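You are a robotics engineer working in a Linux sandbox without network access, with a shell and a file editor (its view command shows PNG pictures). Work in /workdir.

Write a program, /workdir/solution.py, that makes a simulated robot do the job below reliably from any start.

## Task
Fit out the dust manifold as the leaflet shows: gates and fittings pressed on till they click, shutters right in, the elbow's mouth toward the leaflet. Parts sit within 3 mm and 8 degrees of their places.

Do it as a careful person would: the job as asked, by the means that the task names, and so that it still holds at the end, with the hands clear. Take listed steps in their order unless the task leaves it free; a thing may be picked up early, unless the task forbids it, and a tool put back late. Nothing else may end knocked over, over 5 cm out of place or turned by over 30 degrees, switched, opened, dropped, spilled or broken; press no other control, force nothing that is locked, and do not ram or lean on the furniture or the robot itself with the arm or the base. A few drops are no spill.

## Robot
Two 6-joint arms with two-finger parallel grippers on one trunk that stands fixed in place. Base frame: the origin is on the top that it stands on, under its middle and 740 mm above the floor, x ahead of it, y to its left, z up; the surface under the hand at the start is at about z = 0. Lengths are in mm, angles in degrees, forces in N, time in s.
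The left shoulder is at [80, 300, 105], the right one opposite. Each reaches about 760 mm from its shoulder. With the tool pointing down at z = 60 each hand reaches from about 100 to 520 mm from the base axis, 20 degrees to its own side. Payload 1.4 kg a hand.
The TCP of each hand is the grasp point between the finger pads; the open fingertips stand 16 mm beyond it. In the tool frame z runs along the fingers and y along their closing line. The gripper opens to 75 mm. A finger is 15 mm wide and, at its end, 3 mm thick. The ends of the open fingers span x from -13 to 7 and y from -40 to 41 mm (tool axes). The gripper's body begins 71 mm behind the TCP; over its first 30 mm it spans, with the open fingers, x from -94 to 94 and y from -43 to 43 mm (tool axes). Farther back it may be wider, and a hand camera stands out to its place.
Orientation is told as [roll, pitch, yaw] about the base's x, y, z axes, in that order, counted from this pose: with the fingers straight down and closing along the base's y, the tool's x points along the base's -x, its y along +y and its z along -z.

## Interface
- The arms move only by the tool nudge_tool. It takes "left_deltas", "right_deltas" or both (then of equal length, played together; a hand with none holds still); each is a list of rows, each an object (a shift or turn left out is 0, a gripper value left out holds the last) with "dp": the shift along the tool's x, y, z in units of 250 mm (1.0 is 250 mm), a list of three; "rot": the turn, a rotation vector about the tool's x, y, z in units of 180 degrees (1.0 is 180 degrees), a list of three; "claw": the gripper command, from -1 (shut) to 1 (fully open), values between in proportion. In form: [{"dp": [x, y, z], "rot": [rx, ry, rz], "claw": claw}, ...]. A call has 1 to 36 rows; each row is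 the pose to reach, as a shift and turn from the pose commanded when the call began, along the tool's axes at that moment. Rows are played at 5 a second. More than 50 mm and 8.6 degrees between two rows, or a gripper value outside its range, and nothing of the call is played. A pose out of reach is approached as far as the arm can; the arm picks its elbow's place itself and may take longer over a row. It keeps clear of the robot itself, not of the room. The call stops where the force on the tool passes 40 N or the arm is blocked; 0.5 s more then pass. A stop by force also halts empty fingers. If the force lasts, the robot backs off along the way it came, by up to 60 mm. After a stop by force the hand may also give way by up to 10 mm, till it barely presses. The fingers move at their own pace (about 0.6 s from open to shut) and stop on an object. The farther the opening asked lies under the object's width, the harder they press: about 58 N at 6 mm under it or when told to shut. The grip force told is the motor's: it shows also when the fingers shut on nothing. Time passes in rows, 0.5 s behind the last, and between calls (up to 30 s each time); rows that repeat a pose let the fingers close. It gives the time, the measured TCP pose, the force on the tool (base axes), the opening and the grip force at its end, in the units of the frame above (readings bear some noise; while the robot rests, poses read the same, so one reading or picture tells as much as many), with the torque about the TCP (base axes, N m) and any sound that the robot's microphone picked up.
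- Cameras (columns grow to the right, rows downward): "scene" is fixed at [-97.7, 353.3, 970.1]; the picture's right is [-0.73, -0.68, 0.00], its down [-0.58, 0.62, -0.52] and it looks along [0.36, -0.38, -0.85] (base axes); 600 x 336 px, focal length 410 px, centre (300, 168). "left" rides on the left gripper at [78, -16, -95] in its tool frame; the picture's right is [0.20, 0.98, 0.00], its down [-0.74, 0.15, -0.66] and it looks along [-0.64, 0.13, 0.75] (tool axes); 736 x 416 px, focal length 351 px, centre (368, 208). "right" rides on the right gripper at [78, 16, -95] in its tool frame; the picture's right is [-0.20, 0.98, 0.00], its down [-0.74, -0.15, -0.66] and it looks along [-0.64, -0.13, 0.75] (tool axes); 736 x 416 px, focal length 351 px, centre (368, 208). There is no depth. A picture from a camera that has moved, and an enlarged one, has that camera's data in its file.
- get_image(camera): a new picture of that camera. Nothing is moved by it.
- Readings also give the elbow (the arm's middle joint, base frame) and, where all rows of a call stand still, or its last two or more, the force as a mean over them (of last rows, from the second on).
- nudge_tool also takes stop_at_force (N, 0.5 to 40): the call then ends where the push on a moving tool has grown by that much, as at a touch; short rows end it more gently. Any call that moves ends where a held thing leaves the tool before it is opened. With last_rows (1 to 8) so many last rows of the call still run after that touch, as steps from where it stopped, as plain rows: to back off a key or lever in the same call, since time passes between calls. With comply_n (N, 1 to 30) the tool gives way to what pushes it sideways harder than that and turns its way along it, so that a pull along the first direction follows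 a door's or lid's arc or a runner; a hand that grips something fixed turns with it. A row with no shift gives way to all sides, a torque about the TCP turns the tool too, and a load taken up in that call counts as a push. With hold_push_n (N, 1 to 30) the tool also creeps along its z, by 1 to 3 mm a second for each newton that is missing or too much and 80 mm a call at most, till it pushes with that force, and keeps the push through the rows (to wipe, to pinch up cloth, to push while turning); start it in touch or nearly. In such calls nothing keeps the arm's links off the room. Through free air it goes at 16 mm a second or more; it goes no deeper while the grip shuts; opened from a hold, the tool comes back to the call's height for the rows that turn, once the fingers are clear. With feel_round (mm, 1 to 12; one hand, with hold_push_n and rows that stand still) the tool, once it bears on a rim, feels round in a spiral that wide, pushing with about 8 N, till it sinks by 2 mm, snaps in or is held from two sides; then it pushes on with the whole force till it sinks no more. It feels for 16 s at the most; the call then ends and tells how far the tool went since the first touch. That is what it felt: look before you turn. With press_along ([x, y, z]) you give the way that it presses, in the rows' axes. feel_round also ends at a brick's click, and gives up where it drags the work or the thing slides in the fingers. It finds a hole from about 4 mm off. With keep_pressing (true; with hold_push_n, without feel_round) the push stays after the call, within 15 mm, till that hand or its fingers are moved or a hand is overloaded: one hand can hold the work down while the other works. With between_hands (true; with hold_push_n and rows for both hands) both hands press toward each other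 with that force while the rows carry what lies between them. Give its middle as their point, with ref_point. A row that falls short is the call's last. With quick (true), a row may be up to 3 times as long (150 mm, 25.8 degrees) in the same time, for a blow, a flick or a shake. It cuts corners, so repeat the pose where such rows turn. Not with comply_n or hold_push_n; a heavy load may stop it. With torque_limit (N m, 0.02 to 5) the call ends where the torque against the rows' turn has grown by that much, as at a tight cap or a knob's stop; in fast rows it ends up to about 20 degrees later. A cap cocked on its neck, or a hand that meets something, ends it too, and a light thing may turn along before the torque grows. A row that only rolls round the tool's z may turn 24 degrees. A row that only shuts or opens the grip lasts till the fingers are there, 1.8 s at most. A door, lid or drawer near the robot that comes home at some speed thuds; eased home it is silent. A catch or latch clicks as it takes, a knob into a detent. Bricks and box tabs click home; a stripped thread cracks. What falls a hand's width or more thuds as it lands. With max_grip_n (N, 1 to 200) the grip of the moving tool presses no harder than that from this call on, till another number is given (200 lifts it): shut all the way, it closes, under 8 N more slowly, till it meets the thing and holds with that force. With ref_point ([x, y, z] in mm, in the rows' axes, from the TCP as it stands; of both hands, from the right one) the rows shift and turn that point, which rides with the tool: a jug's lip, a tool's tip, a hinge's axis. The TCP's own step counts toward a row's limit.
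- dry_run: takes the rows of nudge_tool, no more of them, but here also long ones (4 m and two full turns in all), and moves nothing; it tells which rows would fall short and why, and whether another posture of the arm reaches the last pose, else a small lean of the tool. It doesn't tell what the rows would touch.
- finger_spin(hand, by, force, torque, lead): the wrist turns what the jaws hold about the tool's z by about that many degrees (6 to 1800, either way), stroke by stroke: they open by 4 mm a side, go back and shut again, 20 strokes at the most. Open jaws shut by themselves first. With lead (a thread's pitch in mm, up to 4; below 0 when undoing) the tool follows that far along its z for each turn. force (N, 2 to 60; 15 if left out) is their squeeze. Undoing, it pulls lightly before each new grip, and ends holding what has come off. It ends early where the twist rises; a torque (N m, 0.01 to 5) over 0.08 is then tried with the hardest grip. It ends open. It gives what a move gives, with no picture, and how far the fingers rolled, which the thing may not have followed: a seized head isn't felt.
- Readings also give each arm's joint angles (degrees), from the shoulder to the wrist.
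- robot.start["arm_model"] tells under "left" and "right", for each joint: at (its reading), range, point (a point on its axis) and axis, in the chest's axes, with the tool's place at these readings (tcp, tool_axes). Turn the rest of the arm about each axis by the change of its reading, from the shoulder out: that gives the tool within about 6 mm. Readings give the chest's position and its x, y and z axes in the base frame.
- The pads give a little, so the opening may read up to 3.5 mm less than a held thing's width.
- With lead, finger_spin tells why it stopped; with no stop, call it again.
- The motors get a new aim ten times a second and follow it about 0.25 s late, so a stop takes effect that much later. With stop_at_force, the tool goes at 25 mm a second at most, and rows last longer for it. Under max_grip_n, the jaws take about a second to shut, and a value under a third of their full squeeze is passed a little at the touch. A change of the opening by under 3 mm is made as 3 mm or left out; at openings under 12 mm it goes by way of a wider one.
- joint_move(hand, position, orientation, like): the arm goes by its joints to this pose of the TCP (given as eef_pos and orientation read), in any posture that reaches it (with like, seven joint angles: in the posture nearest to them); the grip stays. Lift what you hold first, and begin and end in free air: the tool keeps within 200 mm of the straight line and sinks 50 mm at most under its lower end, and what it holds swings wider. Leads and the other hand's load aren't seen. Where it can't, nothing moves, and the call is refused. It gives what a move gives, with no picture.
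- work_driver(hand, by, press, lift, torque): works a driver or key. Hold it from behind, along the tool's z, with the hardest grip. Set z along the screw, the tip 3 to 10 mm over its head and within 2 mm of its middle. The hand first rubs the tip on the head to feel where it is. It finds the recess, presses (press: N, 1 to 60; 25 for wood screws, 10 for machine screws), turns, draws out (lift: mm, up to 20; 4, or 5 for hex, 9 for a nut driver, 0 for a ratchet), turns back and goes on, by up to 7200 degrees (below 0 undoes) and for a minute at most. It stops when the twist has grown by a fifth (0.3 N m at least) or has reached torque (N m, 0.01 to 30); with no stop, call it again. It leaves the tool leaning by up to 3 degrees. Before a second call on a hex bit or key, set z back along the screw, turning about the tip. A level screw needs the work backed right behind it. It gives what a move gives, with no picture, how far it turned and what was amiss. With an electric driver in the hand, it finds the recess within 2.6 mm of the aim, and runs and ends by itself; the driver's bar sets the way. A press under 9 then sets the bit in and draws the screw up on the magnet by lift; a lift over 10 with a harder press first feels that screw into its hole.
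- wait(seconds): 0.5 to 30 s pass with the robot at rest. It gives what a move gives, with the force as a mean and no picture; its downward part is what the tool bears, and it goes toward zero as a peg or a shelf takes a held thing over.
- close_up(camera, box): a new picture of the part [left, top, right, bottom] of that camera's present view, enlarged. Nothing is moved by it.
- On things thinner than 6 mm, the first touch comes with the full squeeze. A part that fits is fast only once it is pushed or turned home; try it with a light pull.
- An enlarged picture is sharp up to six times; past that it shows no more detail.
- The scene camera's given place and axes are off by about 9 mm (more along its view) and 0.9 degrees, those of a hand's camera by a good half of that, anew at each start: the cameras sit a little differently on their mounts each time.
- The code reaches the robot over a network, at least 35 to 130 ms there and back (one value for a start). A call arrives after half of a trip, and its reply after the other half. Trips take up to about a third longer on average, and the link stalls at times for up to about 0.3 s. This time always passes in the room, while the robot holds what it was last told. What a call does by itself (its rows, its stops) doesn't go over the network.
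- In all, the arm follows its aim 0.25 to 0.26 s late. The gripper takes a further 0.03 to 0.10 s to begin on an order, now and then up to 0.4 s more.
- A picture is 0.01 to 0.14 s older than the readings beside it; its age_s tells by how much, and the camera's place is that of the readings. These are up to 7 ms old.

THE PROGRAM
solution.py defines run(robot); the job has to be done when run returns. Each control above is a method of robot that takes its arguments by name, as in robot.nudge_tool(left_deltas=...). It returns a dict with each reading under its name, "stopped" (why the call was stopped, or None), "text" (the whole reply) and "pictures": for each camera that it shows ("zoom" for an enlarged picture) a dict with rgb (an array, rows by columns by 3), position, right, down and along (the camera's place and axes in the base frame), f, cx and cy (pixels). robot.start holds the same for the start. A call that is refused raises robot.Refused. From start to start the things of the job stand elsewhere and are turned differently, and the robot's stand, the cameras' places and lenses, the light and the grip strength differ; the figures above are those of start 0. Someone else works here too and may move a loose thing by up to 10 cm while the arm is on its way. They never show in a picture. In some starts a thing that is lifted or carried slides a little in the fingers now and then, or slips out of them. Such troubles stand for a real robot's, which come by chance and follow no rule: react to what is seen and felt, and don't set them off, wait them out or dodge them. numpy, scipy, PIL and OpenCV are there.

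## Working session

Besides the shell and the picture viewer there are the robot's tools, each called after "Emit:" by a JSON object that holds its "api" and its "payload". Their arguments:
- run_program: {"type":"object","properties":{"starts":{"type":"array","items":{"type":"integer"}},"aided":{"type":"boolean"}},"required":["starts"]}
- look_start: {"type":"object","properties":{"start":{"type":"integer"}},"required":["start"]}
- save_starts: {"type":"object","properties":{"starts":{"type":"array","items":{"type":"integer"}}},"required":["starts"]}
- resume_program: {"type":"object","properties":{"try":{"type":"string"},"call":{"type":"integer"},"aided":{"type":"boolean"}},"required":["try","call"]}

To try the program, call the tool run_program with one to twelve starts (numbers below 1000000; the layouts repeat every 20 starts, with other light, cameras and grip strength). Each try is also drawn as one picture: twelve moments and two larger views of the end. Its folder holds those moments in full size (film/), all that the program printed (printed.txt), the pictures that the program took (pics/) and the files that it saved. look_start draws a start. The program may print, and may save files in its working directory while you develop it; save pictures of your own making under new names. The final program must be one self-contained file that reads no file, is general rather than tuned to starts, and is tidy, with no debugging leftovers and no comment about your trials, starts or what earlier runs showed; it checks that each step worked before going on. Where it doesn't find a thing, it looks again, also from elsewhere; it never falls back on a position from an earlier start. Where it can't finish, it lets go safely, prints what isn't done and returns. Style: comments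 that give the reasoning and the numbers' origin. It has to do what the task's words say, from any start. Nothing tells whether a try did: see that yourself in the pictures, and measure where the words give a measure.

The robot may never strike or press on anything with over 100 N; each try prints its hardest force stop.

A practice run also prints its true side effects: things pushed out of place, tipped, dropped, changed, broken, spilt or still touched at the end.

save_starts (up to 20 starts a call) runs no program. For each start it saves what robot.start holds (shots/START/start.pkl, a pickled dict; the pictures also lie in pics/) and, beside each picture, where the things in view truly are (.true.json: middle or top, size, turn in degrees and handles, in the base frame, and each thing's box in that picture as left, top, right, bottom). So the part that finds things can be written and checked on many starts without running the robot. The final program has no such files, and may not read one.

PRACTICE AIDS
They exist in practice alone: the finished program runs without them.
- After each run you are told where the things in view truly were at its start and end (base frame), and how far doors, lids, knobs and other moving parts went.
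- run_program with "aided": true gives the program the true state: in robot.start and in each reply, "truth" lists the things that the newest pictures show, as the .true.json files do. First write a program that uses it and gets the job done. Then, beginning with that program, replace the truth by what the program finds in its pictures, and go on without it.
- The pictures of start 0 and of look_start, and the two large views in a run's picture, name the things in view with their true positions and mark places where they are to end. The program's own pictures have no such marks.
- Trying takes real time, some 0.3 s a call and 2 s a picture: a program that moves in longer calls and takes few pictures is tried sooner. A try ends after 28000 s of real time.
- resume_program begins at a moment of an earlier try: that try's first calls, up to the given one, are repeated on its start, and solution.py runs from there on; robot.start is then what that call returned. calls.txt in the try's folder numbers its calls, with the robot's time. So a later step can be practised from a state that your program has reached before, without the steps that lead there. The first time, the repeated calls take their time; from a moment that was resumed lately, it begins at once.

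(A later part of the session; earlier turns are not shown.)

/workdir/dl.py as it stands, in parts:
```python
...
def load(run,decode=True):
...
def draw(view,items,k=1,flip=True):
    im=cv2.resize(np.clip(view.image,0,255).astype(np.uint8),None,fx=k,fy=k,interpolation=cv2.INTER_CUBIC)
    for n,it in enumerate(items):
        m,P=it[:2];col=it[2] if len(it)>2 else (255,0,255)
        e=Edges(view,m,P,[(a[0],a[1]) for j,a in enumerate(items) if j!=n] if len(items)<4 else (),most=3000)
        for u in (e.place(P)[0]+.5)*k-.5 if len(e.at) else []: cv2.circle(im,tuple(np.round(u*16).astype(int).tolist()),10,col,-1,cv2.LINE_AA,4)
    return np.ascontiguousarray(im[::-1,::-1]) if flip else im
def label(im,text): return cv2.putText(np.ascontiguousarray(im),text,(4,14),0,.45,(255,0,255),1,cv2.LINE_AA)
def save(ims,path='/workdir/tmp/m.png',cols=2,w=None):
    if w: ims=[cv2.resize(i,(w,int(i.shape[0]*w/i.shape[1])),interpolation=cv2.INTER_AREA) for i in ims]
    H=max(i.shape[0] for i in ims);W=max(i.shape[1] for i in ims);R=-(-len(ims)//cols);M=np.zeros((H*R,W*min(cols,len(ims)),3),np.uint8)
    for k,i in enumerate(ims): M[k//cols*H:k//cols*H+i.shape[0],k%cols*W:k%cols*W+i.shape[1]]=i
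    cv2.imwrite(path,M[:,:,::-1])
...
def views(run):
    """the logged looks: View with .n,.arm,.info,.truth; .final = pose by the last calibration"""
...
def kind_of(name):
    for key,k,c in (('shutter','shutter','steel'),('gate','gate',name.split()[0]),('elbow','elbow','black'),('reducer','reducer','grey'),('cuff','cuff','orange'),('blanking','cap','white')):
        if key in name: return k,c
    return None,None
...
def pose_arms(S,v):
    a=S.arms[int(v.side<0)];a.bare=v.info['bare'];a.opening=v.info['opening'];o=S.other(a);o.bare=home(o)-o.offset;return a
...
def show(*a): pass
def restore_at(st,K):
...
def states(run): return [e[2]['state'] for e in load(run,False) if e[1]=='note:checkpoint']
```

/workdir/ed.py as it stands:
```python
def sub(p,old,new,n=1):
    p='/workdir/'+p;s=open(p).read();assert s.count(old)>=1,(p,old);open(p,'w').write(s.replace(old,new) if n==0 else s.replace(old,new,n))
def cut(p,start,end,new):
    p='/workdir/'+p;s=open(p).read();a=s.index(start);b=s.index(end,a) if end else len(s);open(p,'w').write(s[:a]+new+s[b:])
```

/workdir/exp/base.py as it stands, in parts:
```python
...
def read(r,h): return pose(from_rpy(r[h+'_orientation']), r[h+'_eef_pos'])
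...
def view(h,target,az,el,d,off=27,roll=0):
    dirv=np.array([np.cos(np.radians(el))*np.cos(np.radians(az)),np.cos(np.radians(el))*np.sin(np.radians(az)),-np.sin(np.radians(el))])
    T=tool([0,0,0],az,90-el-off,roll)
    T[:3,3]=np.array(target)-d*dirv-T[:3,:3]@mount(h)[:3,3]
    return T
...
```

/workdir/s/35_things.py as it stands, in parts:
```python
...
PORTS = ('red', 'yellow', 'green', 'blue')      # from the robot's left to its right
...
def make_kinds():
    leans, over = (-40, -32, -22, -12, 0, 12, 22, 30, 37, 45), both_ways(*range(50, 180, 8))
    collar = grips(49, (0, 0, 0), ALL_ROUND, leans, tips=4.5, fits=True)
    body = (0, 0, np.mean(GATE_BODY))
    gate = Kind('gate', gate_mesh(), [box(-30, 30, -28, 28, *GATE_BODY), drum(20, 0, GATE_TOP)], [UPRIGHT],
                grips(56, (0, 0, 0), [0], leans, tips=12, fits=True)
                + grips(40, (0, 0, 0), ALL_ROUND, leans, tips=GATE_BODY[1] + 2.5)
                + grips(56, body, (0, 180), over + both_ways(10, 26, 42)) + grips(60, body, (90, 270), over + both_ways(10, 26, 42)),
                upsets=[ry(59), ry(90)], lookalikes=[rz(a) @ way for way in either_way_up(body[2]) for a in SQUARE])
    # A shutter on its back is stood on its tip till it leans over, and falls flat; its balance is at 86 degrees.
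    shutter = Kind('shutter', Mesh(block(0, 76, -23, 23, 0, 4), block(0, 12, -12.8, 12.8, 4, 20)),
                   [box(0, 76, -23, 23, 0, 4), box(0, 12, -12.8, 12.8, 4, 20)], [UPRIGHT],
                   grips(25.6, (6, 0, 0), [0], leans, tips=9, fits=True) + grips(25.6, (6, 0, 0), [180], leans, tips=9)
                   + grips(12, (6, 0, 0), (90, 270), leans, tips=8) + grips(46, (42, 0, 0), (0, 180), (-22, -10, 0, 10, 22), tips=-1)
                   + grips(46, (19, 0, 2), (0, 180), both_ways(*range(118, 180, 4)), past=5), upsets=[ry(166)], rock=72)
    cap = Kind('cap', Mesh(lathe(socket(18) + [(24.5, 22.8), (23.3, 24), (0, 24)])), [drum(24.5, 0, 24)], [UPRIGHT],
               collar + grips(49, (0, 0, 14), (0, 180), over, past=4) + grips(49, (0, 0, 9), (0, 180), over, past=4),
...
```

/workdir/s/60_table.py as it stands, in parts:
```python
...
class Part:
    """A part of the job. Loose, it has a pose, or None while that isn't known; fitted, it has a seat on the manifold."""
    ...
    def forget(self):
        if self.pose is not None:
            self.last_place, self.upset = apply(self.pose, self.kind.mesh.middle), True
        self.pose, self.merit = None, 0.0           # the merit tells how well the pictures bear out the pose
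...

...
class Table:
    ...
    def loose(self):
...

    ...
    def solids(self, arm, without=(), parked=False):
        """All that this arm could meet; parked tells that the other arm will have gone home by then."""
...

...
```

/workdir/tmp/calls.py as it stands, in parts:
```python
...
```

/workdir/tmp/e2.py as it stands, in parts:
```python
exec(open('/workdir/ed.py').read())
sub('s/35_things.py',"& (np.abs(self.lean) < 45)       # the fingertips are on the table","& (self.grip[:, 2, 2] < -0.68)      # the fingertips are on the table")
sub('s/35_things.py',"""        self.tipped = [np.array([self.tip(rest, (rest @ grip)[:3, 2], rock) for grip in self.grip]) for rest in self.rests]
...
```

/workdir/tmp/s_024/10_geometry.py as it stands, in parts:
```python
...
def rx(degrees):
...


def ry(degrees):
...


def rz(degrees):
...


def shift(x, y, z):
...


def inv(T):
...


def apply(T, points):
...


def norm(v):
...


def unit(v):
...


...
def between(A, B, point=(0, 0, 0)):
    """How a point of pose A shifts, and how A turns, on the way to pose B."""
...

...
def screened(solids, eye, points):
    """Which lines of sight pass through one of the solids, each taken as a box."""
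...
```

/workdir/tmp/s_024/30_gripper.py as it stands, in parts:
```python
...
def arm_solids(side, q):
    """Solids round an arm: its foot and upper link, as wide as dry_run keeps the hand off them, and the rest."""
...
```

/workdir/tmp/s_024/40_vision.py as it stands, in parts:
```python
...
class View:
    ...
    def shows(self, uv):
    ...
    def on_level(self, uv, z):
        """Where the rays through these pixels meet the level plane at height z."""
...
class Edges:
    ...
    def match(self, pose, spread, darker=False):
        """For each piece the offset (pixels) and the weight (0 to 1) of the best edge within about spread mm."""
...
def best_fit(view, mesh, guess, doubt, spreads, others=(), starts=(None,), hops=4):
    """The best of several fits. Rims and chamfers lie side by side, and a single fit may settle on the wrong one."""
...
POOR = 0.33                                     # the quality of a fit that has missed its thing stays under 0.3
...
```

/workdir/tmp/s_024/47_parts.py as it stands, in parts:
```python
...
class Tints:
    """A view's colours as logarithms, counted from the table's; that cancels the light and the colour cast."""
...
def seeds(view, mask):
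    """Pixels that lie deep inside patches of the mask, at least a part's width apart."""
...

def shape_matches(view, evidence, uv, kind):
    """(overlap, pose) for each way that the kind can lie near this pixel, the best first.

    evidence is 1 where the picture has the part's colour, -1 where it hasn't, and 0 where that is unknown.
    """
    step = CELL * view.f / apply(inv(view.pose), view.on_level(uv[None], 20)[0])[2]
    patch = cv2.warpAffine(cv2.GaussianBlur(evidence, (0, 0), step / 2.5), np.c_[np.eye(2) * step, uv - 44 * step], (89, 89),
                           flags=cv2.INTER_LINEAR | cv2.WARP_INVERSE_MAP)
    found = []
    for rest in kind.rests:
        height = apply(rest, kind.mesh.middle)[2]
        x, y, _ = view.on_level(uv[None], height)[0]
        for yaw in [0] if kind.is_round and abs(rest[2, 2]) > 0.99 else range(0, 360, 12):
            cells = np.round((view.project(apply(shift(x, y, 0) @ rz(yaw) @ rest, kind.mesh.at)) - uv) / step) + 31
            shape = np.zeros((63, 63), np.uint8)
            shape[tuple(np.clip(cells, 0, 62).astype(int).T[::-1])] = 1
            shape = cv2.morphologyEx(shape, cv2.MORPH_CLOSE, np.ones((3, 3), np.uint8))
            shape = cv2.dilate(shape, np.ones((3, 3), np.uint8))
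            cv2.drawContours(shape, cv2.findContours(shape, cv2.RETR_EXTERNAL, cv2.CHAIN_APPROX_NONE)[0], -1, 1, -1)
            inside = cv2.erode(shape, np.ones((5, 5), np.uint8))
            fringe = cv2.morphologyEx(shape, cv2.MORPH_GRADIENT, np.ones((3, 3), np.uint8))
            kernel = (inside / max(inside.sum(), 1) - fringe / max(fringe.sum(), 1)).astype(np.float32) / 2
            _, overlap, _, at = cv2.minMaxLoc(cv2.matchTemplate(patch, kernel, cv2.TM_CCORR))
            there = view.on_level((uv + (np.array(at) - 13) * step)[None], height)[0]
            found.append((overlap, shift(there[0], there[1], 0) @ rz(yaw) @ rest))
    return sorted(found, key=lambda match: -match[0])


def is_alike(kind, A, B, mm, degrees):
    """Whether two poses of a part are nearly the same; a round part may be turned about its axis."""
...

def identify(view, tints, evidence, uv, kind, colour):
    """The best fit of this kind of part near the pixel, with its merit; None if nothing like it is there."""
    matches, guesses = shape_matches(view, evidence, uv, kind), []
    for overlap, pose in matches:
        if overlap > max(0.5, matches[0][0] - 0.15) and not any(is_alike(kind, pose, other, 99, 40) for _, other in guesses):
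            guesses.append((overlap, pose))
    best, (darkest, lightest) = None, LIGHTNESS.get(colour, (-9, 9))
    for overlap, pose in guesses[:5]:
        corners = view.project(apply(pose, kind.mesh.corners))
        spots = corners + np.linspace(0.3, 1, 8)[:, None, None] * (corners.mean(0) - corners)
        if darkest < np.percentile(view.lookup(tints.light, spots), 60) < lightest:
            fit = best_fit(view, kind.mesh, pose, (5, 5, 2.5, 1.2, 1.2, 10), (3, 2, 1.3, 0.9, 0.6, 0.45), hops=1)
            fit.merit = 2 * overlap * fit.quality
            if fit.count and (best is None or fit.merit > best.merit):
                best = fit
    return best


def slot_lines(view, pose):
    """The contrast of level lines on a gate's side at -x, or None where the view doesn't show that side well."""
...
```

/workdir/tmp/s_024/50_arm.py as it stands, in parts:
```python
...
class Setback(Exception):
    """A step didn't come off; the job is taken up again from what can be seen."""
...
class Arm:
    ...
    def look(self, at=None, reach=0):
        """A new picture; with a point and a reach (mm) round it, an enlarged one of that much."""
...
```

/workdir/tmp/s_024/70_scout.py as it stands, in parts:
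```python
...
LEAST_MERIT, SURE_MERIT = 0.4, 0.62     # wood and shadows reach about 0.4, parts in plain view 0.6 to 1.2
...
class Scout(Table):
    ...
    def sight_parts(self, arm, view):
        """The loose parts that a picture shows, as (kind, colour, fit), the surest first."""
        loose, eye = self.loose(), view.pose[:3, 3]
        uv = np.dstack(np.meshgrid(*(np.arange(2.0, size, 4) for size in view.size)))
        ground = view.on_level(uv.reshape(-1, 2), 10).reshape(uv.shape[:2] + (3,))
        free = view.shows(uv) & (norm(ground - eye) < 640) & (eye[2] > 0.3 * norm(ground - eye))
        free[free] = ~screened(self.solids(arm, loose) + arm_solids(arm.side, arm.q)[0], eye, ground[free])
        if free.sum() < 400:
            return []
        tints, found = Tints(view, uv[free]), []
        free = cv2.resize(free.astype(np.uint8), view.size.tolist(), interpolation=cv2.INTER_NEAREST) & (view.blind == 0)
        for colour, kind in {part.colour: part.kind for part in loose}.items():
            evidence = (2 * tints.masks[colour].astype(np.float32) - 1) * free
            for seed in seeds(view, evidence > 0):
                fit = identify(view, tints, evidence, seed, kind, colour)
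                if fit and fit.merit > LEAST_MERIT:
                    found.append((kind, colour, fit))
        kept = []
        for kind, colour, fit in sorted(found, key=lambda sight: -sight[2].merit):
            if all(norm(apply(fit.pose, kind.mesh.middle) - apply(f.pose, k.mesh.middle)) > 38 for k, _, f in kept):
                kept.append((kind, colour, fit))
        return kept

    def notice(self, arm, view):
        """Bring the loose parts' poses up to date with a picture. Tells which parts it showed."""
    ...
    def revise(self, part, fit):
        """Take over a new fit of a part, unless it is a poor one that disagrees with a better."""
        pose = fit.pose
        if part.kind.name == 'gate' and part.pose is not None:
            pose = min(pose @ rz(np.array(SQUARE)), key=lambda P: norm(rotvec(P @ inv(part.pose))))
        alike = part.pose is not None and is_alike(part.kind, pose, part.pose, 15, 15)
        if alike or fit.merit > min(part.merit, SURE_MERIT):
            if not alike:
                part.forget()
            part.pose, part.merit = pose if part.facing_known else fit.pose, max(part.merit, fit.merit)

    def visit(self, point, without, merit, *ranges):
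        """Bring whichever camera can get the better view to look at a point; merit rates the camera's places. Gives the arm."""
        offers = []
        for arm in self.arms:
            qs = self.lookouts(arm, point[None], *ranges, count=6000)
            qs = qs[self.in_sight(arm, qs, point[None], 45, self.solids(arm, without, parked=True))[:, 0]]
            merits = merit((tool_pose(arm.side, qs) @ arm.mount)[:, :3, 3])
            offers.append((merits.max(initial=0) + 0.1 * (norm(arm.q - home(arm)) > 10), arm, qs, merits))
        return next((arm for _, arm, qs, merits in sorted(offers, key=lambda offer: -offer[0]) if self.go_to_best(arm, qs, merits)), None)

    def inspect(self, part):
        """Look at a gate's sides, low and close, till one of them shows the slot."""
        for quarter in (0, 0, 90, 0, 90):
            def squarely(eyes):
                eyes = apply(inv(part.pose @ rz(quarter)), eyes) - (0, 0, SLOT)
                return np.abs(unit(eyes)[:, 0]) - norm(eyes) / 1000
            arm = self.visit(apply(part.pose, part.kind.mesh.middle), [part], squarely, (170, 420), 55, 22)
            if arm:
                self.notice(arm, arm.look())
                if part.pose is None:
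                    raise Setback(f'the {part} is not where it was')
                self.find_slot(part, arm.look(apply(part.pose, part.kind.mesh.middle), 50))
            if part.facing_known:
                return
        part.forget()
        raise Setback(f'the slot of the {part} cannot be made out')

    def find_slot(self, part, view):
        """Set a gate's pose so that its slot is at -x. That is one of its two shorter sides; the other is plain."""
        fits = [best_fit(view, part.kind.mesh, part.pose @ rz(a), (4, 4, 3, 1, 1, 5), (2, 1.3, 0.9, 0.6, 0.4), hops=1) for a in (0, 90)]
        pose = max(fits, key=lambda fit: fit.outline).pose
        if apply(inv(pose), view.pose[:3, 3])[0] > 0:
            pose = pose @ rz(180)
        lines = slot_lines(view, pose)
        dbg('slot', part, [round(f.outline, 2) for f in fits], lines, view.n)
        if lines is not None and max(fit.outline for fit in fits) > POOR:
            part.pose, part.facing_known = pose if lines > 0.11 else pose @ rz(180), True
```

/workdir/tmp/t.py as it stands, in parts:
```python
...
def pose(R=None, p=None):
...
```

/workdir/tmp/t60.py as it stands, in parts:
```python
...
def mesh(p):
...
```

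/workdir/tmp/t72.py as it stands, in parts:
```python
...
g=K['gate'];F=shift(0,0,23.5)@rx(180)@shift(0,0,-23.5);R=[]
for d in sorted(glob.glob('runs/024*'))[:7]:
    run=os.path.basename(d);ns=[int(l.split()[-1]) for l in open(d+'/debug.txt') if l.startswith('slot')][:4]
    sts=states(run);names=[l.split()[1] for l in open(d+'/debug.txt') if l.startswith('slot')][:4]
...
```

```bash
cd /workdir && export OMP_NUM_THREADS=1 OPENBLAS_NUM_THREADS=1; cat > tmp/e3.py <<'E'
exec(open('/workdir/ed.py').read())
sub('s/47_parts.py','''def shape_matches(view, evidence, uv, kind):
    """(overlap, pose) for each way that the kind can lie near this pixel, the best first.''','''def shape_matches(view, evidence, uv, kind, rests):
    """(overlap, pose) for each way that the kind can lie in these rests near this pixel, the best first.''')
sub('s/47_parts.py',"    for rest in kind.rests:\n","    for rest in rests:\n")
sub('s/47_parts.py','def identify(view, tints, evidence, uv, kind, colour):','def identify(view, tints, evidence, uv, kind, colour, rests):')
sub('s/47_parts.py','shape_matches(view, evidence, uv, kind), []','shape_matches(view, evidence, uv, kind, rests), []')
sub('s/70_scout.py',"fit = identify(view, tints, evidence, seed, kind, colour)","fit = identify(view, tints, evidence, seed, kind, colour, kind.laid_out)")
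E
python3 tmp/e3.py; cat > tmp/t74.py <<'E'
exec(open('/workdir/dl.py').read())
K=make_kinds();R=[]
def trial(run,sel,most):
    sts=states(run);k=0
    for v in views(run):
        if v.phase!='search' or abs(v.f-351)>30 or not v.truth: continue
        T=[t for t in v.truth if kind_of(t['name'])[0] in('gate','shutter','cap','cuff') and t['foot_top_z'][0]<3 and sel(t,v.n)]
        if not T: continue
        st=([s for s in sts if s['n']<=v.n] or sts[:1])[-1]
        if not st['sightings']: st=[s for s in sts if s['sightings']][0]
        S=restore_at(st,K);arm=pose_arms(S,v);loose=S.loose();eye=v.pose[:3,3]
        uv=np.dstack(np.meshgrid(*(np.arange(2.0,size,4) for size in v.size)));ground=v.on_level(uv.reshape(-1,2),10).reshape(uv.shape[:2]+(3,))
        free=v.shows(uv)&(norm(ground-eye)<640)&(eye[2]>0.3*norm(ground-eye));free[free]=~screened(S.solids(arm,loose)+arm_solids(arm.side,arm.q)[0],eye,ground[free])
        if free.sum()<400: continue
        tints=Tints(v,uv[free]);free=cv2.resize(free.astype(np.uint8),v.size.tolist(),interpolation=cv2.INTER_NEAREST)&(v.blind==0);used=0
        for t in T:
            kn,col=kind_of(t['name']);kind=K[kn];ev=(2*tints.masks[col].astype(np.float32)-1)*free
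            sd=[s for s in seeds(v,ev>0) if norm(v.on_level(s[None],t['centre'][2])[0]-t['centre'])<45]
            if not sd: continue
            f=[identify(v,tints,ev,sd[0],kind,col,r) for r in (kind.laid_out,kind.upsets)]
            R.append((run,v.n,kn,t['tilt'],round(norm(eye-t['centre'])),[(round(x.merit,2),round(x.quality,2),round(x.support),round(np.degrees(np.arccos(min(1,x.pose[2,2]))))) if x else (0,0,0,0) for x in f]));used=1
        k+=used
        if k>=most: break
if sys.argv[1]=='odd':
    for run,n in (('024_start44',14),('024_start59',14),('023_start42',10),('023_start44',6),('023_start45',12)): trial(run,lambda t,n:t['tilt']>40,n)
    for r in R: print(*r)
else:
    for run in ('024_start37','024_start41','024_start42','024_start45','024_start46'): trial(run,lambda t,n:t['tilt']==0,16)
    print(len(R))
    for r in R:
        u,o=r[-1]
        if o[0]>0.85*u[0] and o[0]>.35: print(*r)
E
(python3 tmp/t74.py odd > tmp/o1.txt &  python3 tmp/t74.py up > tmp/o2.txt; wait); cat tmp/o1.txt tmp/o2.txt | sed 's/np.float64//g'
```

```text
024_start44 400 shutter 166 354 [((0.44), (0.34), 26, 1), ((0.53), (0.4), 35, 166)]
024_start44 403 shutter 166 447 [((0.47), (0.27), 13, 0), ((0.78), (0.44), 36, 165)]
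024_start44 406 shutter 166 397 [(0, 0, 0, 0), (0, 0, 0, 0)]
024_start44 497 shutter 166 373 [((0.77), (0.42), 37, 1), ((1.33), (0.7), 57, 166)]
024_start44 517 shutter 166 370 [((0.47), (0.31), 19, 0), ((0.75), (0.49), 39, 166)]
024_start44 560 shutter 166 380 [((0.74), (0.44), 34, 2), ((0.95), (0.55), 39, 165)]
024_start44 567 shutter 166 208 [(0, 0, 0, 0), (0, 0, 0, 0)]
024_start44 572 shutter 166 442 [((0.48), (0.39), 31, 0), ((0.66), (0.52), 51, 166)]
024_start44 576 shutter 166 384 [((0.48), (0.35), 23, 1), ((0.72), (0.53), 49, 166)]
024_start44 581 shutter 166 466 [(0, 0, 0, 0), (0, 0, 0, 0)]
024_start44 597 shutter 166 324 [((0.63), (0.42), 30, 1), ((0.85), (0.52), 33, 166)]
024_start44 601 shutter 166 191 [((0.18), (0.12), -4, 0), ((0.83), (0.58), 43, 166)]
024_start44 603 shutter 166 165 [((0.27), (0.19), 5, 0), ((0.82), (0.54), 39, 166)]
024_start44 612 shutter 166 364 [(0, 0, 0, 0), (0, 0, 0, 0)]
024_start59 195 gate 62 471 [((0.18), (0.14), -9, 0), ((0.55), (0.37), 51, 60)]
024_start59 200 gate 62 278 [((0.19), (0.12), -10, 0), ((0.47), (0.29), 21, 61)]
024_start59 203 gate 62 452 [((0.17), (0.13), -9, 0), ((0.78), (0.45), 62, 62)]
024_start59 210 gate 62 336 [((0.17), (0.12), -11, 0), ((0.57), (0.33), 39, 60)]
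024_start59 224 gate 62 429 [(0, 0, 0, 0), (0, 0, 0, 0)]
024_start59 258 gate 62 335 [(0, 0, 0, 0), ((0.28), (0.27), 14, 61)]
024_start59 291 gate 62 415 [((0.17), (0.13), -9, 0), ((0.6), (0.35), 44, 62)]
024_start59 294 gate 62 381 [((0.18), (0.12), -11, 0), ((0.81), (0.48), 65, 62)]
024_start59 318 gate 62 374 [((0.18), (0.14), -4, 0), ((0.77), (0.48), 62, 62)]
024_start59 338 gate 62 485 [((0.24), (0.17), 2, 1), ((0.61), (0.33), 37, 60)]
024_start59 383 gate 62 364 [((0.23), (0.14), -6, 0), ((0.65), (0.37), 43, 61)]
024_start59 386 gate 62 391 [((0.2), (0.13), -6, 0), ((0.57), (0.3), 36, 61)]
024_start59 391 gate 62 423 [((0.18), (0.12), -12, 1), ((0.62), (0.37), 25, 61)]
024_start59 394 gate 62 539 [(0, 0, 0, 0), (0, 0, 0, 0)]
023_start42 199 gate 121 406 [((0.25), (0.17), -1, 0), ((0.69), (0.36), 27, 63)]
023_start42 204 gate 121 314 [((0.19), (0.12), -10, 1), ((0.49), (0.25), 19, 58)]
023_start42 206 gate 121 506 [(0, 0, 0, 0), (0, 0, 0, 0)]
023_start42 214 gate 121 342 [((0.43), (0.26), 13, 1), ((0.87), (0.46), 55, 59)]
023_start42 239 gate 121 318 [(0, 0, 0, 0), (0, 0, 0, 0)]
023_start42 246 gate 121 297 [((0.29), (0.16), -1, 0), ((0.79), (0.41), 61, 62)]
023_start42 281 gate 121 391 [((0.3), (0.17), -2, 0), ((0.71), (0.37), 44, 61)]
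023_start42 286 gate 121 340 [((0.26), (0.15), -7, 0), ((0.61), (0.31), 34, 61)]
023_start42 290 gate 121 424 [((0.22), (0.15), -6, 1), ((0.61), (0.32), 36, 60)]
023_start42 308 gate 121 420 [((0.18), (0.15), -6, 0), ((0.37), (0.29), 18, 90)]
023_start44 186 gate 56 407 [((0.65), (0.37), 35, 1), ((0.95), (0.51), 75, 58)]
023_start44 190 gate 56 253 [((0.22), (0.21), 10, 1), (0, 0, 0, 0)]
023_start44 192 gate 56 276 [((0.18), (0.18), 4, 0), ((0.39), (0.38), 26, 90)]
023_start44 195 gate 56 223 [((0.37), (0.34), 47, 1), ((0.46), (0.36), 27, 90)]
023_start44 197 gate 56 203 [((0.28), (0.25), 16, 0), ((0.34), (0.27), 15, 90)]
023_start44 201 gate 56 251 [((0.2), (0.2), 8, 0), ((0.46), (0.43), 41, 90)]
023_start45 390 cuff 93 193 [(0, 0, 0, 0), (0, 0, 0, 0)]
023_start45 399 cuff 93 211 [(0, 0, 0, 0), ((0.39), (0.36), 101, 91)]
023_start45 401 cuff 93 188 [(0, 0, 0, 0), (0, 0, 0, 0)]
023_start45 458 cuff 94 145 [(0, 0, 0, 0), (0, 0, 0, 0)]
023_start45 463 cuff 94 108 [(0, 0, 0, 0), ((0.68), (0.51), 112, 92)]
023_start45 465 cuff 94 73 [(0, 0, 0, 0), ((0.49), (0.45), 82, 93)]
023_start45 545 cuff 94 250 [(0, 0, 0, 0), (0, 0, 0, 0)]
023_start45 595 cuff 94 262 [(0, 0, 0, 0), ((0.33), (0.24), 44, 90)]
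023_start45 599 cuff 94 326 [(0, 0, 0, 0), (0, 0, 0, 0)]
023_start45 669 cuff 94 84 [(0, 0, 0, 0), (0, 0, 0, 0)]
023_start45 690 cuff 94 98 [(0, 0, 0, 0), (0, 0, 0, 0)]
023_start45 711 cuff 94 162 [(0, 0, 0, 0), (0, 0, 0, 0)]
249
024_start37 63 shutter 0 358 [((1.0), (0.53), 45, 1), ((0.99), (0.54), 37, 166)]
024_start37 100 shutter 0 257 [((0.13), (0.12), -3, 1), ((0.44), (0.38), 14, 167)]
024_start41 47 shutter 0 363 [((0.9), (0.61), 47, 1), ((0.98), (0.68), 54, 167)]
024_start41 59 shutter 0 376 [((0.57), (0.53), 41, 1), ((0.49), (0.48), 23, 166)]
024_start42 45 shutter 0 419 [((0.44), (0.34), 13, 1), ((0.45), (0.34), 13, 166)]
024_start42 47 shutter 0 332 [(0, 0, 0, 0), ((0.37), (0.37), 16, 166)]
024_start42 51 shutter 0 372 [((1.0), (0.59), 51, 0), ((0.91), (0.53), 36, 166)]
024_start45 50 shutter 0 527 [((0.41), (0.28), 13, 0), ((0.43), (0.29), 13, 166)]
024_start45 74 shutter 0 162 [((0.35), (0.35), 18, 0), ((0.49), (0.41), 24, 166)]/workdir/s/47_parts.py:70: RuntimeWarning: invalid value encountered in arccos
  angle = np.degrees(np.arccos(min(1, A[:3, 2] @ B[:3, 2]))) if kind.is_round else norm(change[3:])
```

```bash
cd /workdir && export OMP_NUM_THREADS=1 OPENBLAS_NUM_THREADS=1; python3 - <<'E'
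exec(open('/workdir/ed.py').read())
sub('s/47_parts.py','np.arccos(min(1, A[:3, 2] @ B[:3, 2]))','np.arccos(np.clip(A[:3, 2] @ B[:3, 2], -1, 1))')
exec(open('/workdir/dl.py').read())
ims=[]
for run,ns in (('023_start45',(390,399,545,595,599,711)),('023_start44',(190,195,201)),('024_start44',(406,567,612))):
    for v in views(run):
        if v.n in ns: ims.append(label(draw(v,[]),f'{run} {v.n}'))
save(ims,cols=3,w=530)
E
```

```text
(no output)
```

View /workdir/tmp/m.png

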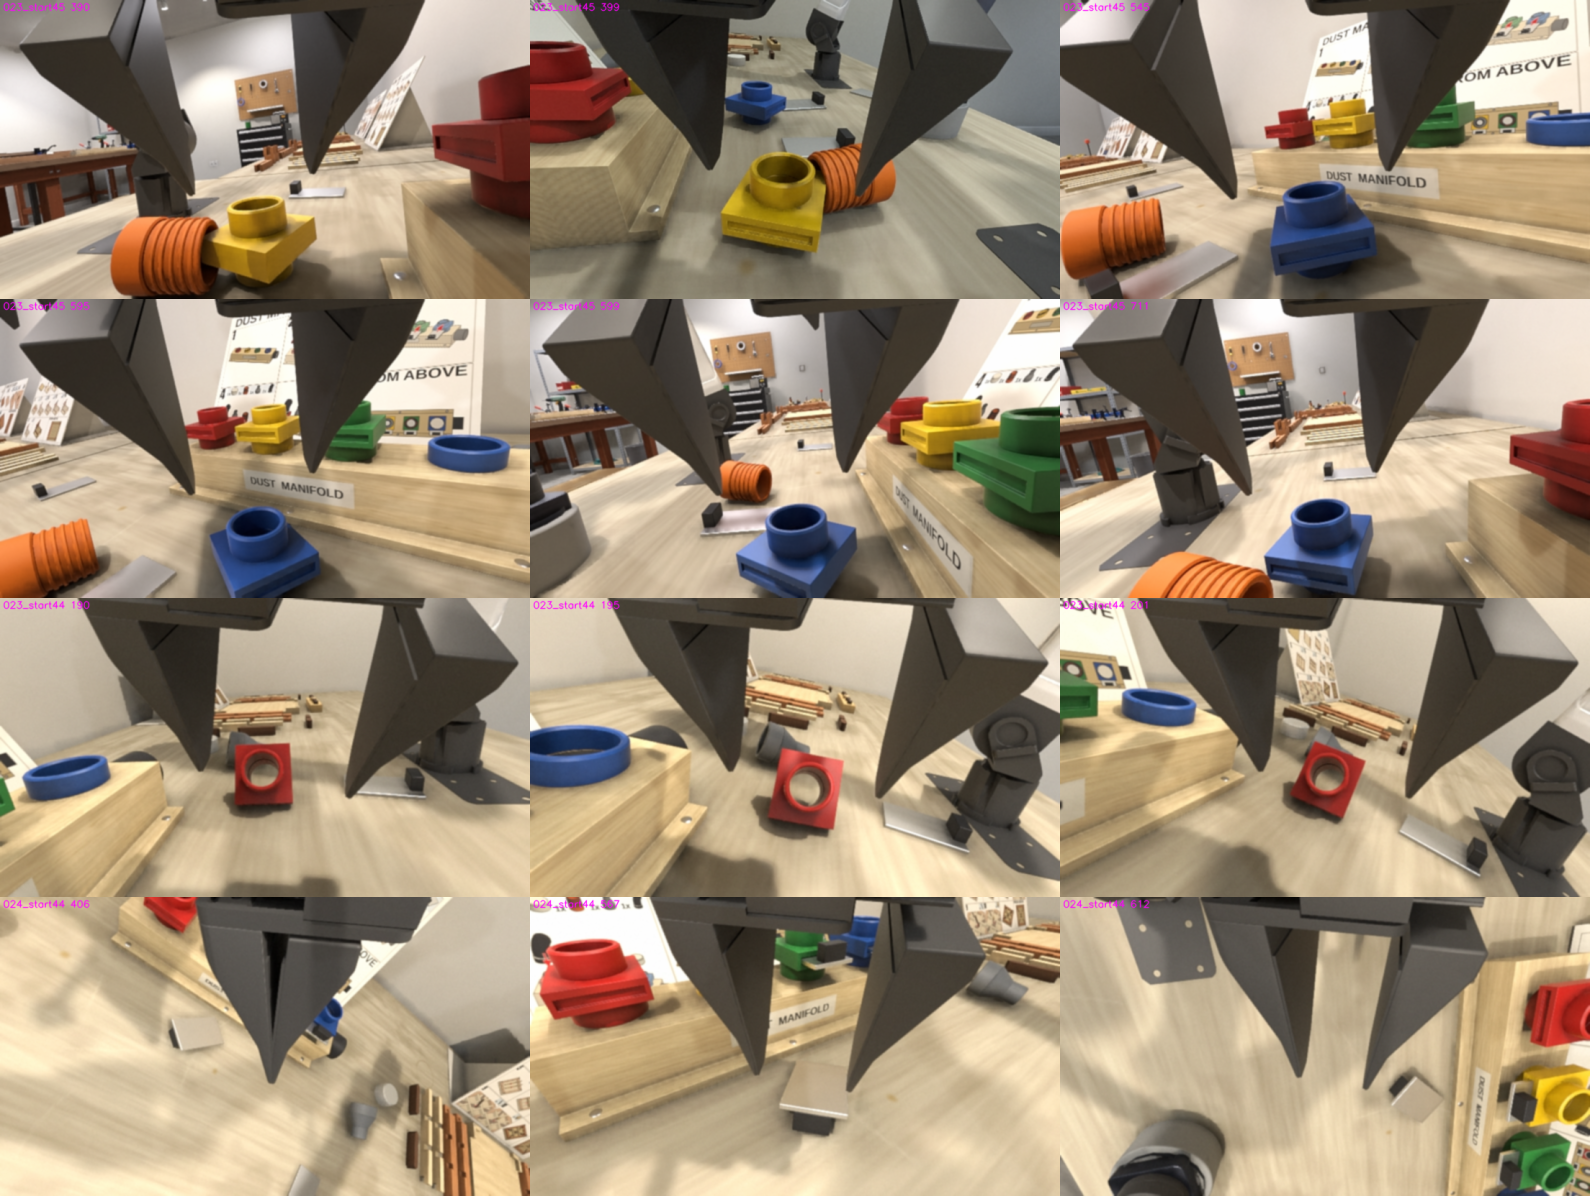

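```bash
cd /workdir && export OMP_NUM_THREADS=1 OPENBLAS_NUM_THREADS=1; cat > tmp/e4.py <<'E'
exec(open('/workdir/ed.py').read())
sub('s/35_things.py',"upsets=[ry(59), ry(90)]","upsets=[ry(56.5), rx(62), ry(90), rx(90)]")
sub('s/47_parts.py','def identify(','''def lookalike(kind, A, B, mm, degrees):
    """Pose A or one of its lookalikes, whichever is nearly B; None if none is."""
    return next((P for P in A @ kind.lookalikes if is_alike(kind, P, B, mm, degrees)), None)


def identify(''')
sub('s/70_scout.py',"""                fit = identify(view, tints, evidence, seed, kind, colour, kind.laid_out)
""","""                fit = identify(view, tints, evidence, seed, kind, colour, kind.laid_out)
                if kind.upsets and any(part.upset for part in loose if part.colour == colour):
                    fallen = identify(view, tints, evidence, seed, kind, colour, kind.upsets)
                    fit = fallen if fallen and (not fit or fallen.merit > 1.17 * fit.merit) else fit
""")
cut('s/70_scout.py','        pose = fit.pose\n        if part.kind.name','    def visit','''        alike = None if part.pose is None else lookalike(part.kind, fit.pose, part.pose, 15, 15)
        if alike is not None:
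            part.pose, part.merit = alike if part.facing_known else fit.pose, max(part.merit, fit.merit)
        elif fit.merit > min(part.merit, SURE_MERIT):
            part.forget()
            part.pose, part.merit = fit.pose, fit.merit

''')
cut('s/70_scout.py','    def inspect(self, part):',None,'''    def inspect(self, part):
        """Look low and close at a gate's sides, or at a round part's ends, till it shows which way round it lies."""
        middle = part.kind.mesh.middle
        for quarter in (0, 0, 90, 0, 90):
            def squarely(eyes):
                eyes = apply(inv(part.pose @ rz(quarter)), eyes) - middle
                return np.abs(unit(eyes)[:, 2 * part.kind.is_round]) - norm(eyes) / 1000
            arm = self.visit(apply(part.pose, middle), [part], squarely, (170, 420), 55, 22)
            if arm:
                self.notice(arm, arm.look())
                if part.pose is None:
                    raise Setback(f'the {part} is not where it was')
                self.find_facing(part, arm.look(apply(part.pose, middle), 50))
            if part.facing_known:
                return
        part.forget()
        raise Setback(f'it cannot be made out which way round the {part} lies')

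    def find_facing(self, part, view):
        """Choose among a part's lookalikes. A gate's slot is in one of its two shorter sides; the other is plain."""
        fits = [best_fit(view, part.kind.mesh, pose, (4, 4, 3, 2, 2, 5), (2, 1.3, 0.9, 0.6, 0.4), hops=1) for pose in part.pose @ part.kind.lookalikes]
        fit = max(fits, key=lambda f: f.support)
        dbg('slot', part, np.int_([f.support for f in fits]), f'{fit.quality:.2f}', view.n)
        show(view, 'facing', [(part.kind.mesh, fit.pose)])
        if fit.quality < POOR:
            return
        if part.kind.is_round:
            part.pose, part.facing_known = fit.pose, True
            return
        pose = fit.pose @ rz(180 * (apply(inv(fit.pose), view.pose[:3, 3])[0] > 0))
        lines = slot_lines(view, pose)
        if lines is not None:
            part.pose, part.facing_known = pose if lines > 0.11 else pose @ rz(180), True


''')
E
python3 tmp/e4.py; cat > tmp/t75.py <<'E'
exec(open('/workdir/dl.py').read())
K=make_kinds();g=K['gate'];rng=np.random.default_rng(0)
def dbg(*a): print(*a[1:4],end=' ')
for d in sorted(glob.glob('runs/024*'))[int(sys.argv[1])::2]:
    run=os.path.basename(d);SL=[l.split() for l in open(d+'/debug.txt') if l.startswith('slot')][:4];ns=[int(l[-1]) for l in SL];sts=states(run)
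    for v in views(run):
        if v.n in ns:
            st=[s for s in sts if s['n']>=v.n][0];i=PORTS.index(SL[ns.index(v.n)][1]);P=st['parts'][i]['pose']
            if P is None or not st['parts'][i]['facing_known']: continue
            p=Part(g,PORTS[i],[]);p.pose=shift(*rng.normal(0,1.5,3))@P@g.lookalikes[rng.integers(8)];t=time.time()
            Scout.find_facing(None,p,v);print(run,v.n,p.facing_known,between(p.pose,P).round(0),round(time.time()-t,1))
E
(python3 tmp/t75.py 0 > tmp/o1.txt &  python3 tmp/t75.py 1 > tmp/o2.txt; wait); cat tmp/o1.txt tmp/o2.txt
```

```text
red gate [91 57 84 53 63 34 54 45] 0.68 024_start37 83 True [ 0. -0. -0.  0. -0.  0.] 0.8
yellow gate [105  49  87  49  73  24  55  42] 0.65 024_start37 86 True [ 0. -0. -0. -0. -0. -0.] 0.8
green gate [ 89  55 107  53  65  47  81  47] 0.65 024_start37 90 True [-0.  0.  0.  0. -0.  0.] 0.7
blue gate [53 34 60 34 63 45 71 45] 0.66 024_start37 94 True [ 0.  0. -0.  0. -0.  0.] 0.7
red gate [121  89 101  64  99  83  81  57] 0.70 024_start42 59 True [ 0.  0. -0.  0. -0.  0.] 0.7
yellow gate [ 70  44  62  47 104  43  94  36] 0.61 024_start42 63 True [-0. -0. -0. -0.  0. -0.] 0.7
green gate [ 93  63 100  63  55  43  60  43] 0.72 024_start42 67 True [-0. -0.  0. -0.  0. -0.] 0.7
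blue gate [ 67  36  67  49 100  48  93  58] 0.69 024_start42 72 True [-0.  0. -0.  0. -0. -0.] 0.7
red gate [ 44  72  36  59  70 108  69  97] 0.62 024_start44 75 True [-0.  0.  0. -0. -0.  0.] 0.7
yellow gate [38 86 38 79 32 53 33 46] 0.66 024_start44 80 True [ 0.  0. -0.  0. -0.  0.] 0.7
green gate [109  43  91  42  79  45  63  45] 0.62 024_start44 84 True [-0.  5. -0. -0. -1. -1.] 0.7
green gate [48 56 67 66 49 43 67 57] 0.46 024_start44 88 False [ -2.   1. -49. -76. 163.  -1.] 0.7
red gate [100  58 110  63  74  38  78  55] 0.63 024_start46 60 True [ 0.  0. -0. -0. -0.  0.] 0.6
yellow gate [ 45  75  56  63  45 102  71  20] 0.65 024_start46 65 True [ 0. -0. -0. -0. -0. -0.] 0.7
green gate [ 69  44  85  41 101  61 119  61] 0.64 024_start46 68 True [-0.  0.  0.  0. -0. -0.] 0.7
blue gate [ 73  77  27  88  86  98  49 108] 0.65 024_start46 72 True [-0. -0. -0.  0. -0. -0.] 0.7
red gate [ 69  38  84  38 107  52 120  52] 0.67 024_start58 65 True [-0. -0.  0.  0. -0.  0.] 0.7
yellow gate [107  74 100  70  67  59  57  56] 0.65 024_start58 69 True [-0.  0. -0. -0. -0. -0.] 0.8
green gate [ 48  67  36  76  60 107  65 112] 0.69 024_start58 73 True [ 0. -0. -0.  0. -0.  0.] 0.8
blue gate [ 72  99  66 119  46  64  47  79] 0.64 024_start58 77 True [-0. -0.  0. -0.  0. -0.] 0.7bash:  8442 Killed                     python3 tmp/t75.py 1 > tmp/o2.txt
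```

```bash
cd /workdir && export OMP_NUM_THREADS=1 OPENBLAS_NUM_THREADS=1; grep -h "review" runs/02[34]*/debug.txt | awk '{print $0}' | python3 -c "
import sys,re,numpy as np
R=[]
for l in sys.stdin:
    v=re.findall(r'-?\d+\.\d*',l);R.append([float(x) for x in v])
R=np.array([r for r in R if len(r)==14]);print(len(R),np.sort(R[:,7])[:14],np.percentile(R[:,[6,13]],[0,5,50],axis=0))"; grep -c review runs/02[34]*/debug.txt | grep -v ":0"; python3 tmp/calls.py 024_start56 521-533 | cut -c1-220;python3 tmp/calls.py 024_start41 745-750 | cut -c1-220
```

```text
58 [-3.62 -3.44 -0.83 -0.62 -0.35 -0.29 -0.27 -0.26 -0.24 -0.23 -0.23 -0.22
 -0.21 -0.21] [[0.6    0.47  ]
 [0.63   0.5185]
 [0.69   0.61  ]]
runs/023_start35/debug.txt:9
runs/023_start50/debug.txt:8
runs/023_start59/debug.txt:4
runs/024_start37/debug.txt:8
runs/024_start41/debug.txt:8
runs/024_start42/debug.txt:9
runs/024_start45/debug.txt:8
runs/024_start56/debug.txt:4
521 nudge_tool right 23  tcp [ 448. -293.   95.] q [-0. 25. 80. 64.  2. -4.] w 46.5 F [0.1, 1.1, 32.1]  
522 nudge_tool right 24  tcp [ 454. -295.  101.] q [-0. 27. 76. 66.  2. -2.] w 46.5 F [0.6, 0.6, 4.4]  stopped in row 23 (right hand): the arm was blocked (hand on something outside); the commanded pose is now the measur
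523 nudge_tool right 3  tcp [ 455. -295.  101.] q [-0. 27. 76. 66.  2. -2.] w 46.4 F [-0.3, 1.1, 0.4] snap 
524 nudge_tool right 6  tcp [ 454. -295.  103.] q [-0. 30. 71. 71.  2. -2.] w 46.4 F [-1.5, 0.2, -8.1]  
525 joint_move right 0 [] tcp [ 455. -295.  103.] q [-0. 30. 71. 70.  2. -2.] w 46.4 F [-0.3, 0.5, -2.1]  
526 nudge_tool right 5  tcp [ 445. -294.  170.] q [-0. 19. 72. 71.  2. -2.] w 46.4 F [0.1, -0.3, -2.1] pop 
527 nudge_tool right 9  tcp [ 319. -277.   95.] q [  2. -14. 124.  49.  13.  31.] w 46.4 F [1.5, -1.0, -1.0]  
528 nudge_tool right 4  tcp [ 320. -280.   46.] q [  2.   0. 122.  49.  12.  31.] w 46.5 F [-2.7, 0.5, 4.6]  
529 nudge_tool right 7  tcp [ 318. -280.   43.] q [  1.  -1. 124.  47.  12.  31.] w 46.5 F [-4.7, -0.4, 26.8]  
530 nudge_tool right 12  tcp [ 317. -281.   41.] q [  1.  -1. 124.  47.  13.  31.] w 46.5 F [-7.5, -0.8, 34.2]  
531 nudge_tool right 6  tcp [ 319. -279.   44.] q [  1.  -2. 124.  46.  13.  31.] w 46.5 F [-0.8, -0.4, 3.0]  
532 nudge_tool right 5 0.7733333333333334 tcp [ 318. -278.   45.] q [  1.  -2. 124.  47.  13.  31.] w 66.5 F [-0.2, 0.5, 0.2]  
533 nudge_tool right 6  tcp [ 302. -287.   94.] q [ -1.  -8. 118.  59.  15.  33.] w 66.5 F [0.4, 0.7, -0.6]  
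745 nudge_tool left 17  tcp [468.  -3. 109.] q [-37.  37.  61.  53.   3.   4.] w 47.4 F [-2.9, 0.3, 19.0]  
746 nudge_tool left 26  tcp [467.  -0. 107.] q [-37.  36.  64.  51.   3.   4.] w 47.4 F [0.3, -2.0, 19.6]  
747 nudge_tool left 29  tcp [469.  -5. 112.] q [-38.  37.  60.  53.   4.   4.] w 47.1 F [-0.6, 0.9, 4.2] snap stopped in row 29 (left hand): the arm was blocked; the commanded pose is now the measured one
748 nudge_tool left 3  tcp [470.  -5. 113.] q [-38.  37.  60.  53.   4.   4.] w 47.1 F [-0.7, 1.4, 2.2]  
749 nudge_tool left 5 0.8400000000000001 tcp [470.  -6. 113.] q [-38.  37.  60.  53.   4.   4.] w 69.3 F [-0.1, -0.3, 1.2]  
750 nudge_tool left 6  tcp [444.   8. 154.] q [-38.  32.  58.  61.   4.   4.] w 69.3 F [0.1, 0.7, -1.1]  
```

```bash
cd /workdir && export OMP_NUM_THREADS=1 OPENBLAS_NUM_THREADS=1; cat > tmp/t76.py <<'E'
exec(open('/workdir/dl.py').read())
import re
R=[]
for d in sorted(glob.glob('runs/02[34]*')+glob.glob('runs/019*')):
    run=os.path.basename(d);G={e[0]:e[2]['grip'] for e in load(run,False) if e[1]=='note:look'}
    head=None;n=None;f=None
    for l in list(open(d+'/debug.txt'))+['==']:
        if l.startswith('=='):
            if f: p=apply(inv(G[n]),(0,0,8));R.append((np.hypot(*p[:2]),run,head,p.round(1),f))
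            head=' '.join(l.split()[1:8]);f=None
        m=re.match(r'\[(\d+)\] host',l)
        if m: n=int(m[1])
        if l.startswith('  pressed'): f=(l.split()[1],'snap' in l)
R.sort(key=lambda r:-r[0]);print(len(R),np.percentile([r[0] for r in R],[50,90]))
for r in R[:16]: print(*r[1:])
print([ (r[1],r[2],r[3],r[4]) for r in R if not r[4][1]])
E
python3 tmp/t76.py | cut -c1-1200
```

```text
197 [1.25 4.7 ]
024_start56 orange cuff right lean 22 width 49 [ -0.1 -12.6  10. ] ('41', False)
019_start15 orange cuff left lean 30 width 49.0 [-5.8 -7.5 20.8] ('41', False)
019_start14 orange cuff left lean 45 width 49.0 [-7.8 -4.2 18. ] ('31', False)
019_start15 orange cuff left lean 30 width 49.0 [-3.1 -6.4 19.1] ('31', True)
023_start43 yellow gate left lean 22 width 56 [-1.1 -6.4 22.8] ('19', True)
019_start14 grey reducer right lean 30 width 49 [ 4.4  4.8 23.4] ('12', True)
023_start43 red gate left lean 22 width 56 [-1.3 -6.4 21.1] ('19', True)
023_start58 green gate right lean 30 width 56 [-1.   5.7 22.6] ('31', True)
023_start58 blue gate right lean 22 width 56 [ 0.   5.8 32.6] ('31', True)
023_start45 red gate left lean 22 width 56 [-0.5 -5.6 21.3] ('19', True)
023_start45 green gate left lean 30 width 56 [ 0.4 -5.5 22.6] ('19', True)
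023_start45 yellow gate left lean 22 width 56 [-0.5 -5.4 20. ] ('19', True)
023_start59 white cap right lean 22 width 49 [ 4.1  3.2 13.9] ('19', True)
023_start59 orange cuff left lean 30 width 49 [-3.1 -4.  15.2] ('25', True)
023_start35 blue gate right lean 22 width 56 [-3.6 -3.5 22.5] ('25', True)
023_start59 red gate left lean 22 width 56 [ 2.8 -4.1 23.8] ('19', True)
[('024_start56', 'orange cuff right lean 22 width 49', array([ -0.1, -12.6,  10. ]), ('41', False)), ('019_start15', 'orange cuff left lean 30 width 49.0', array([-5.8, -7.5, 20.8]), ('41', False)), ('019_start14', 'orange cuff left lean 45 width 49.0', array([-7.8, -4.2, 18. ]), ('31', False))]
```

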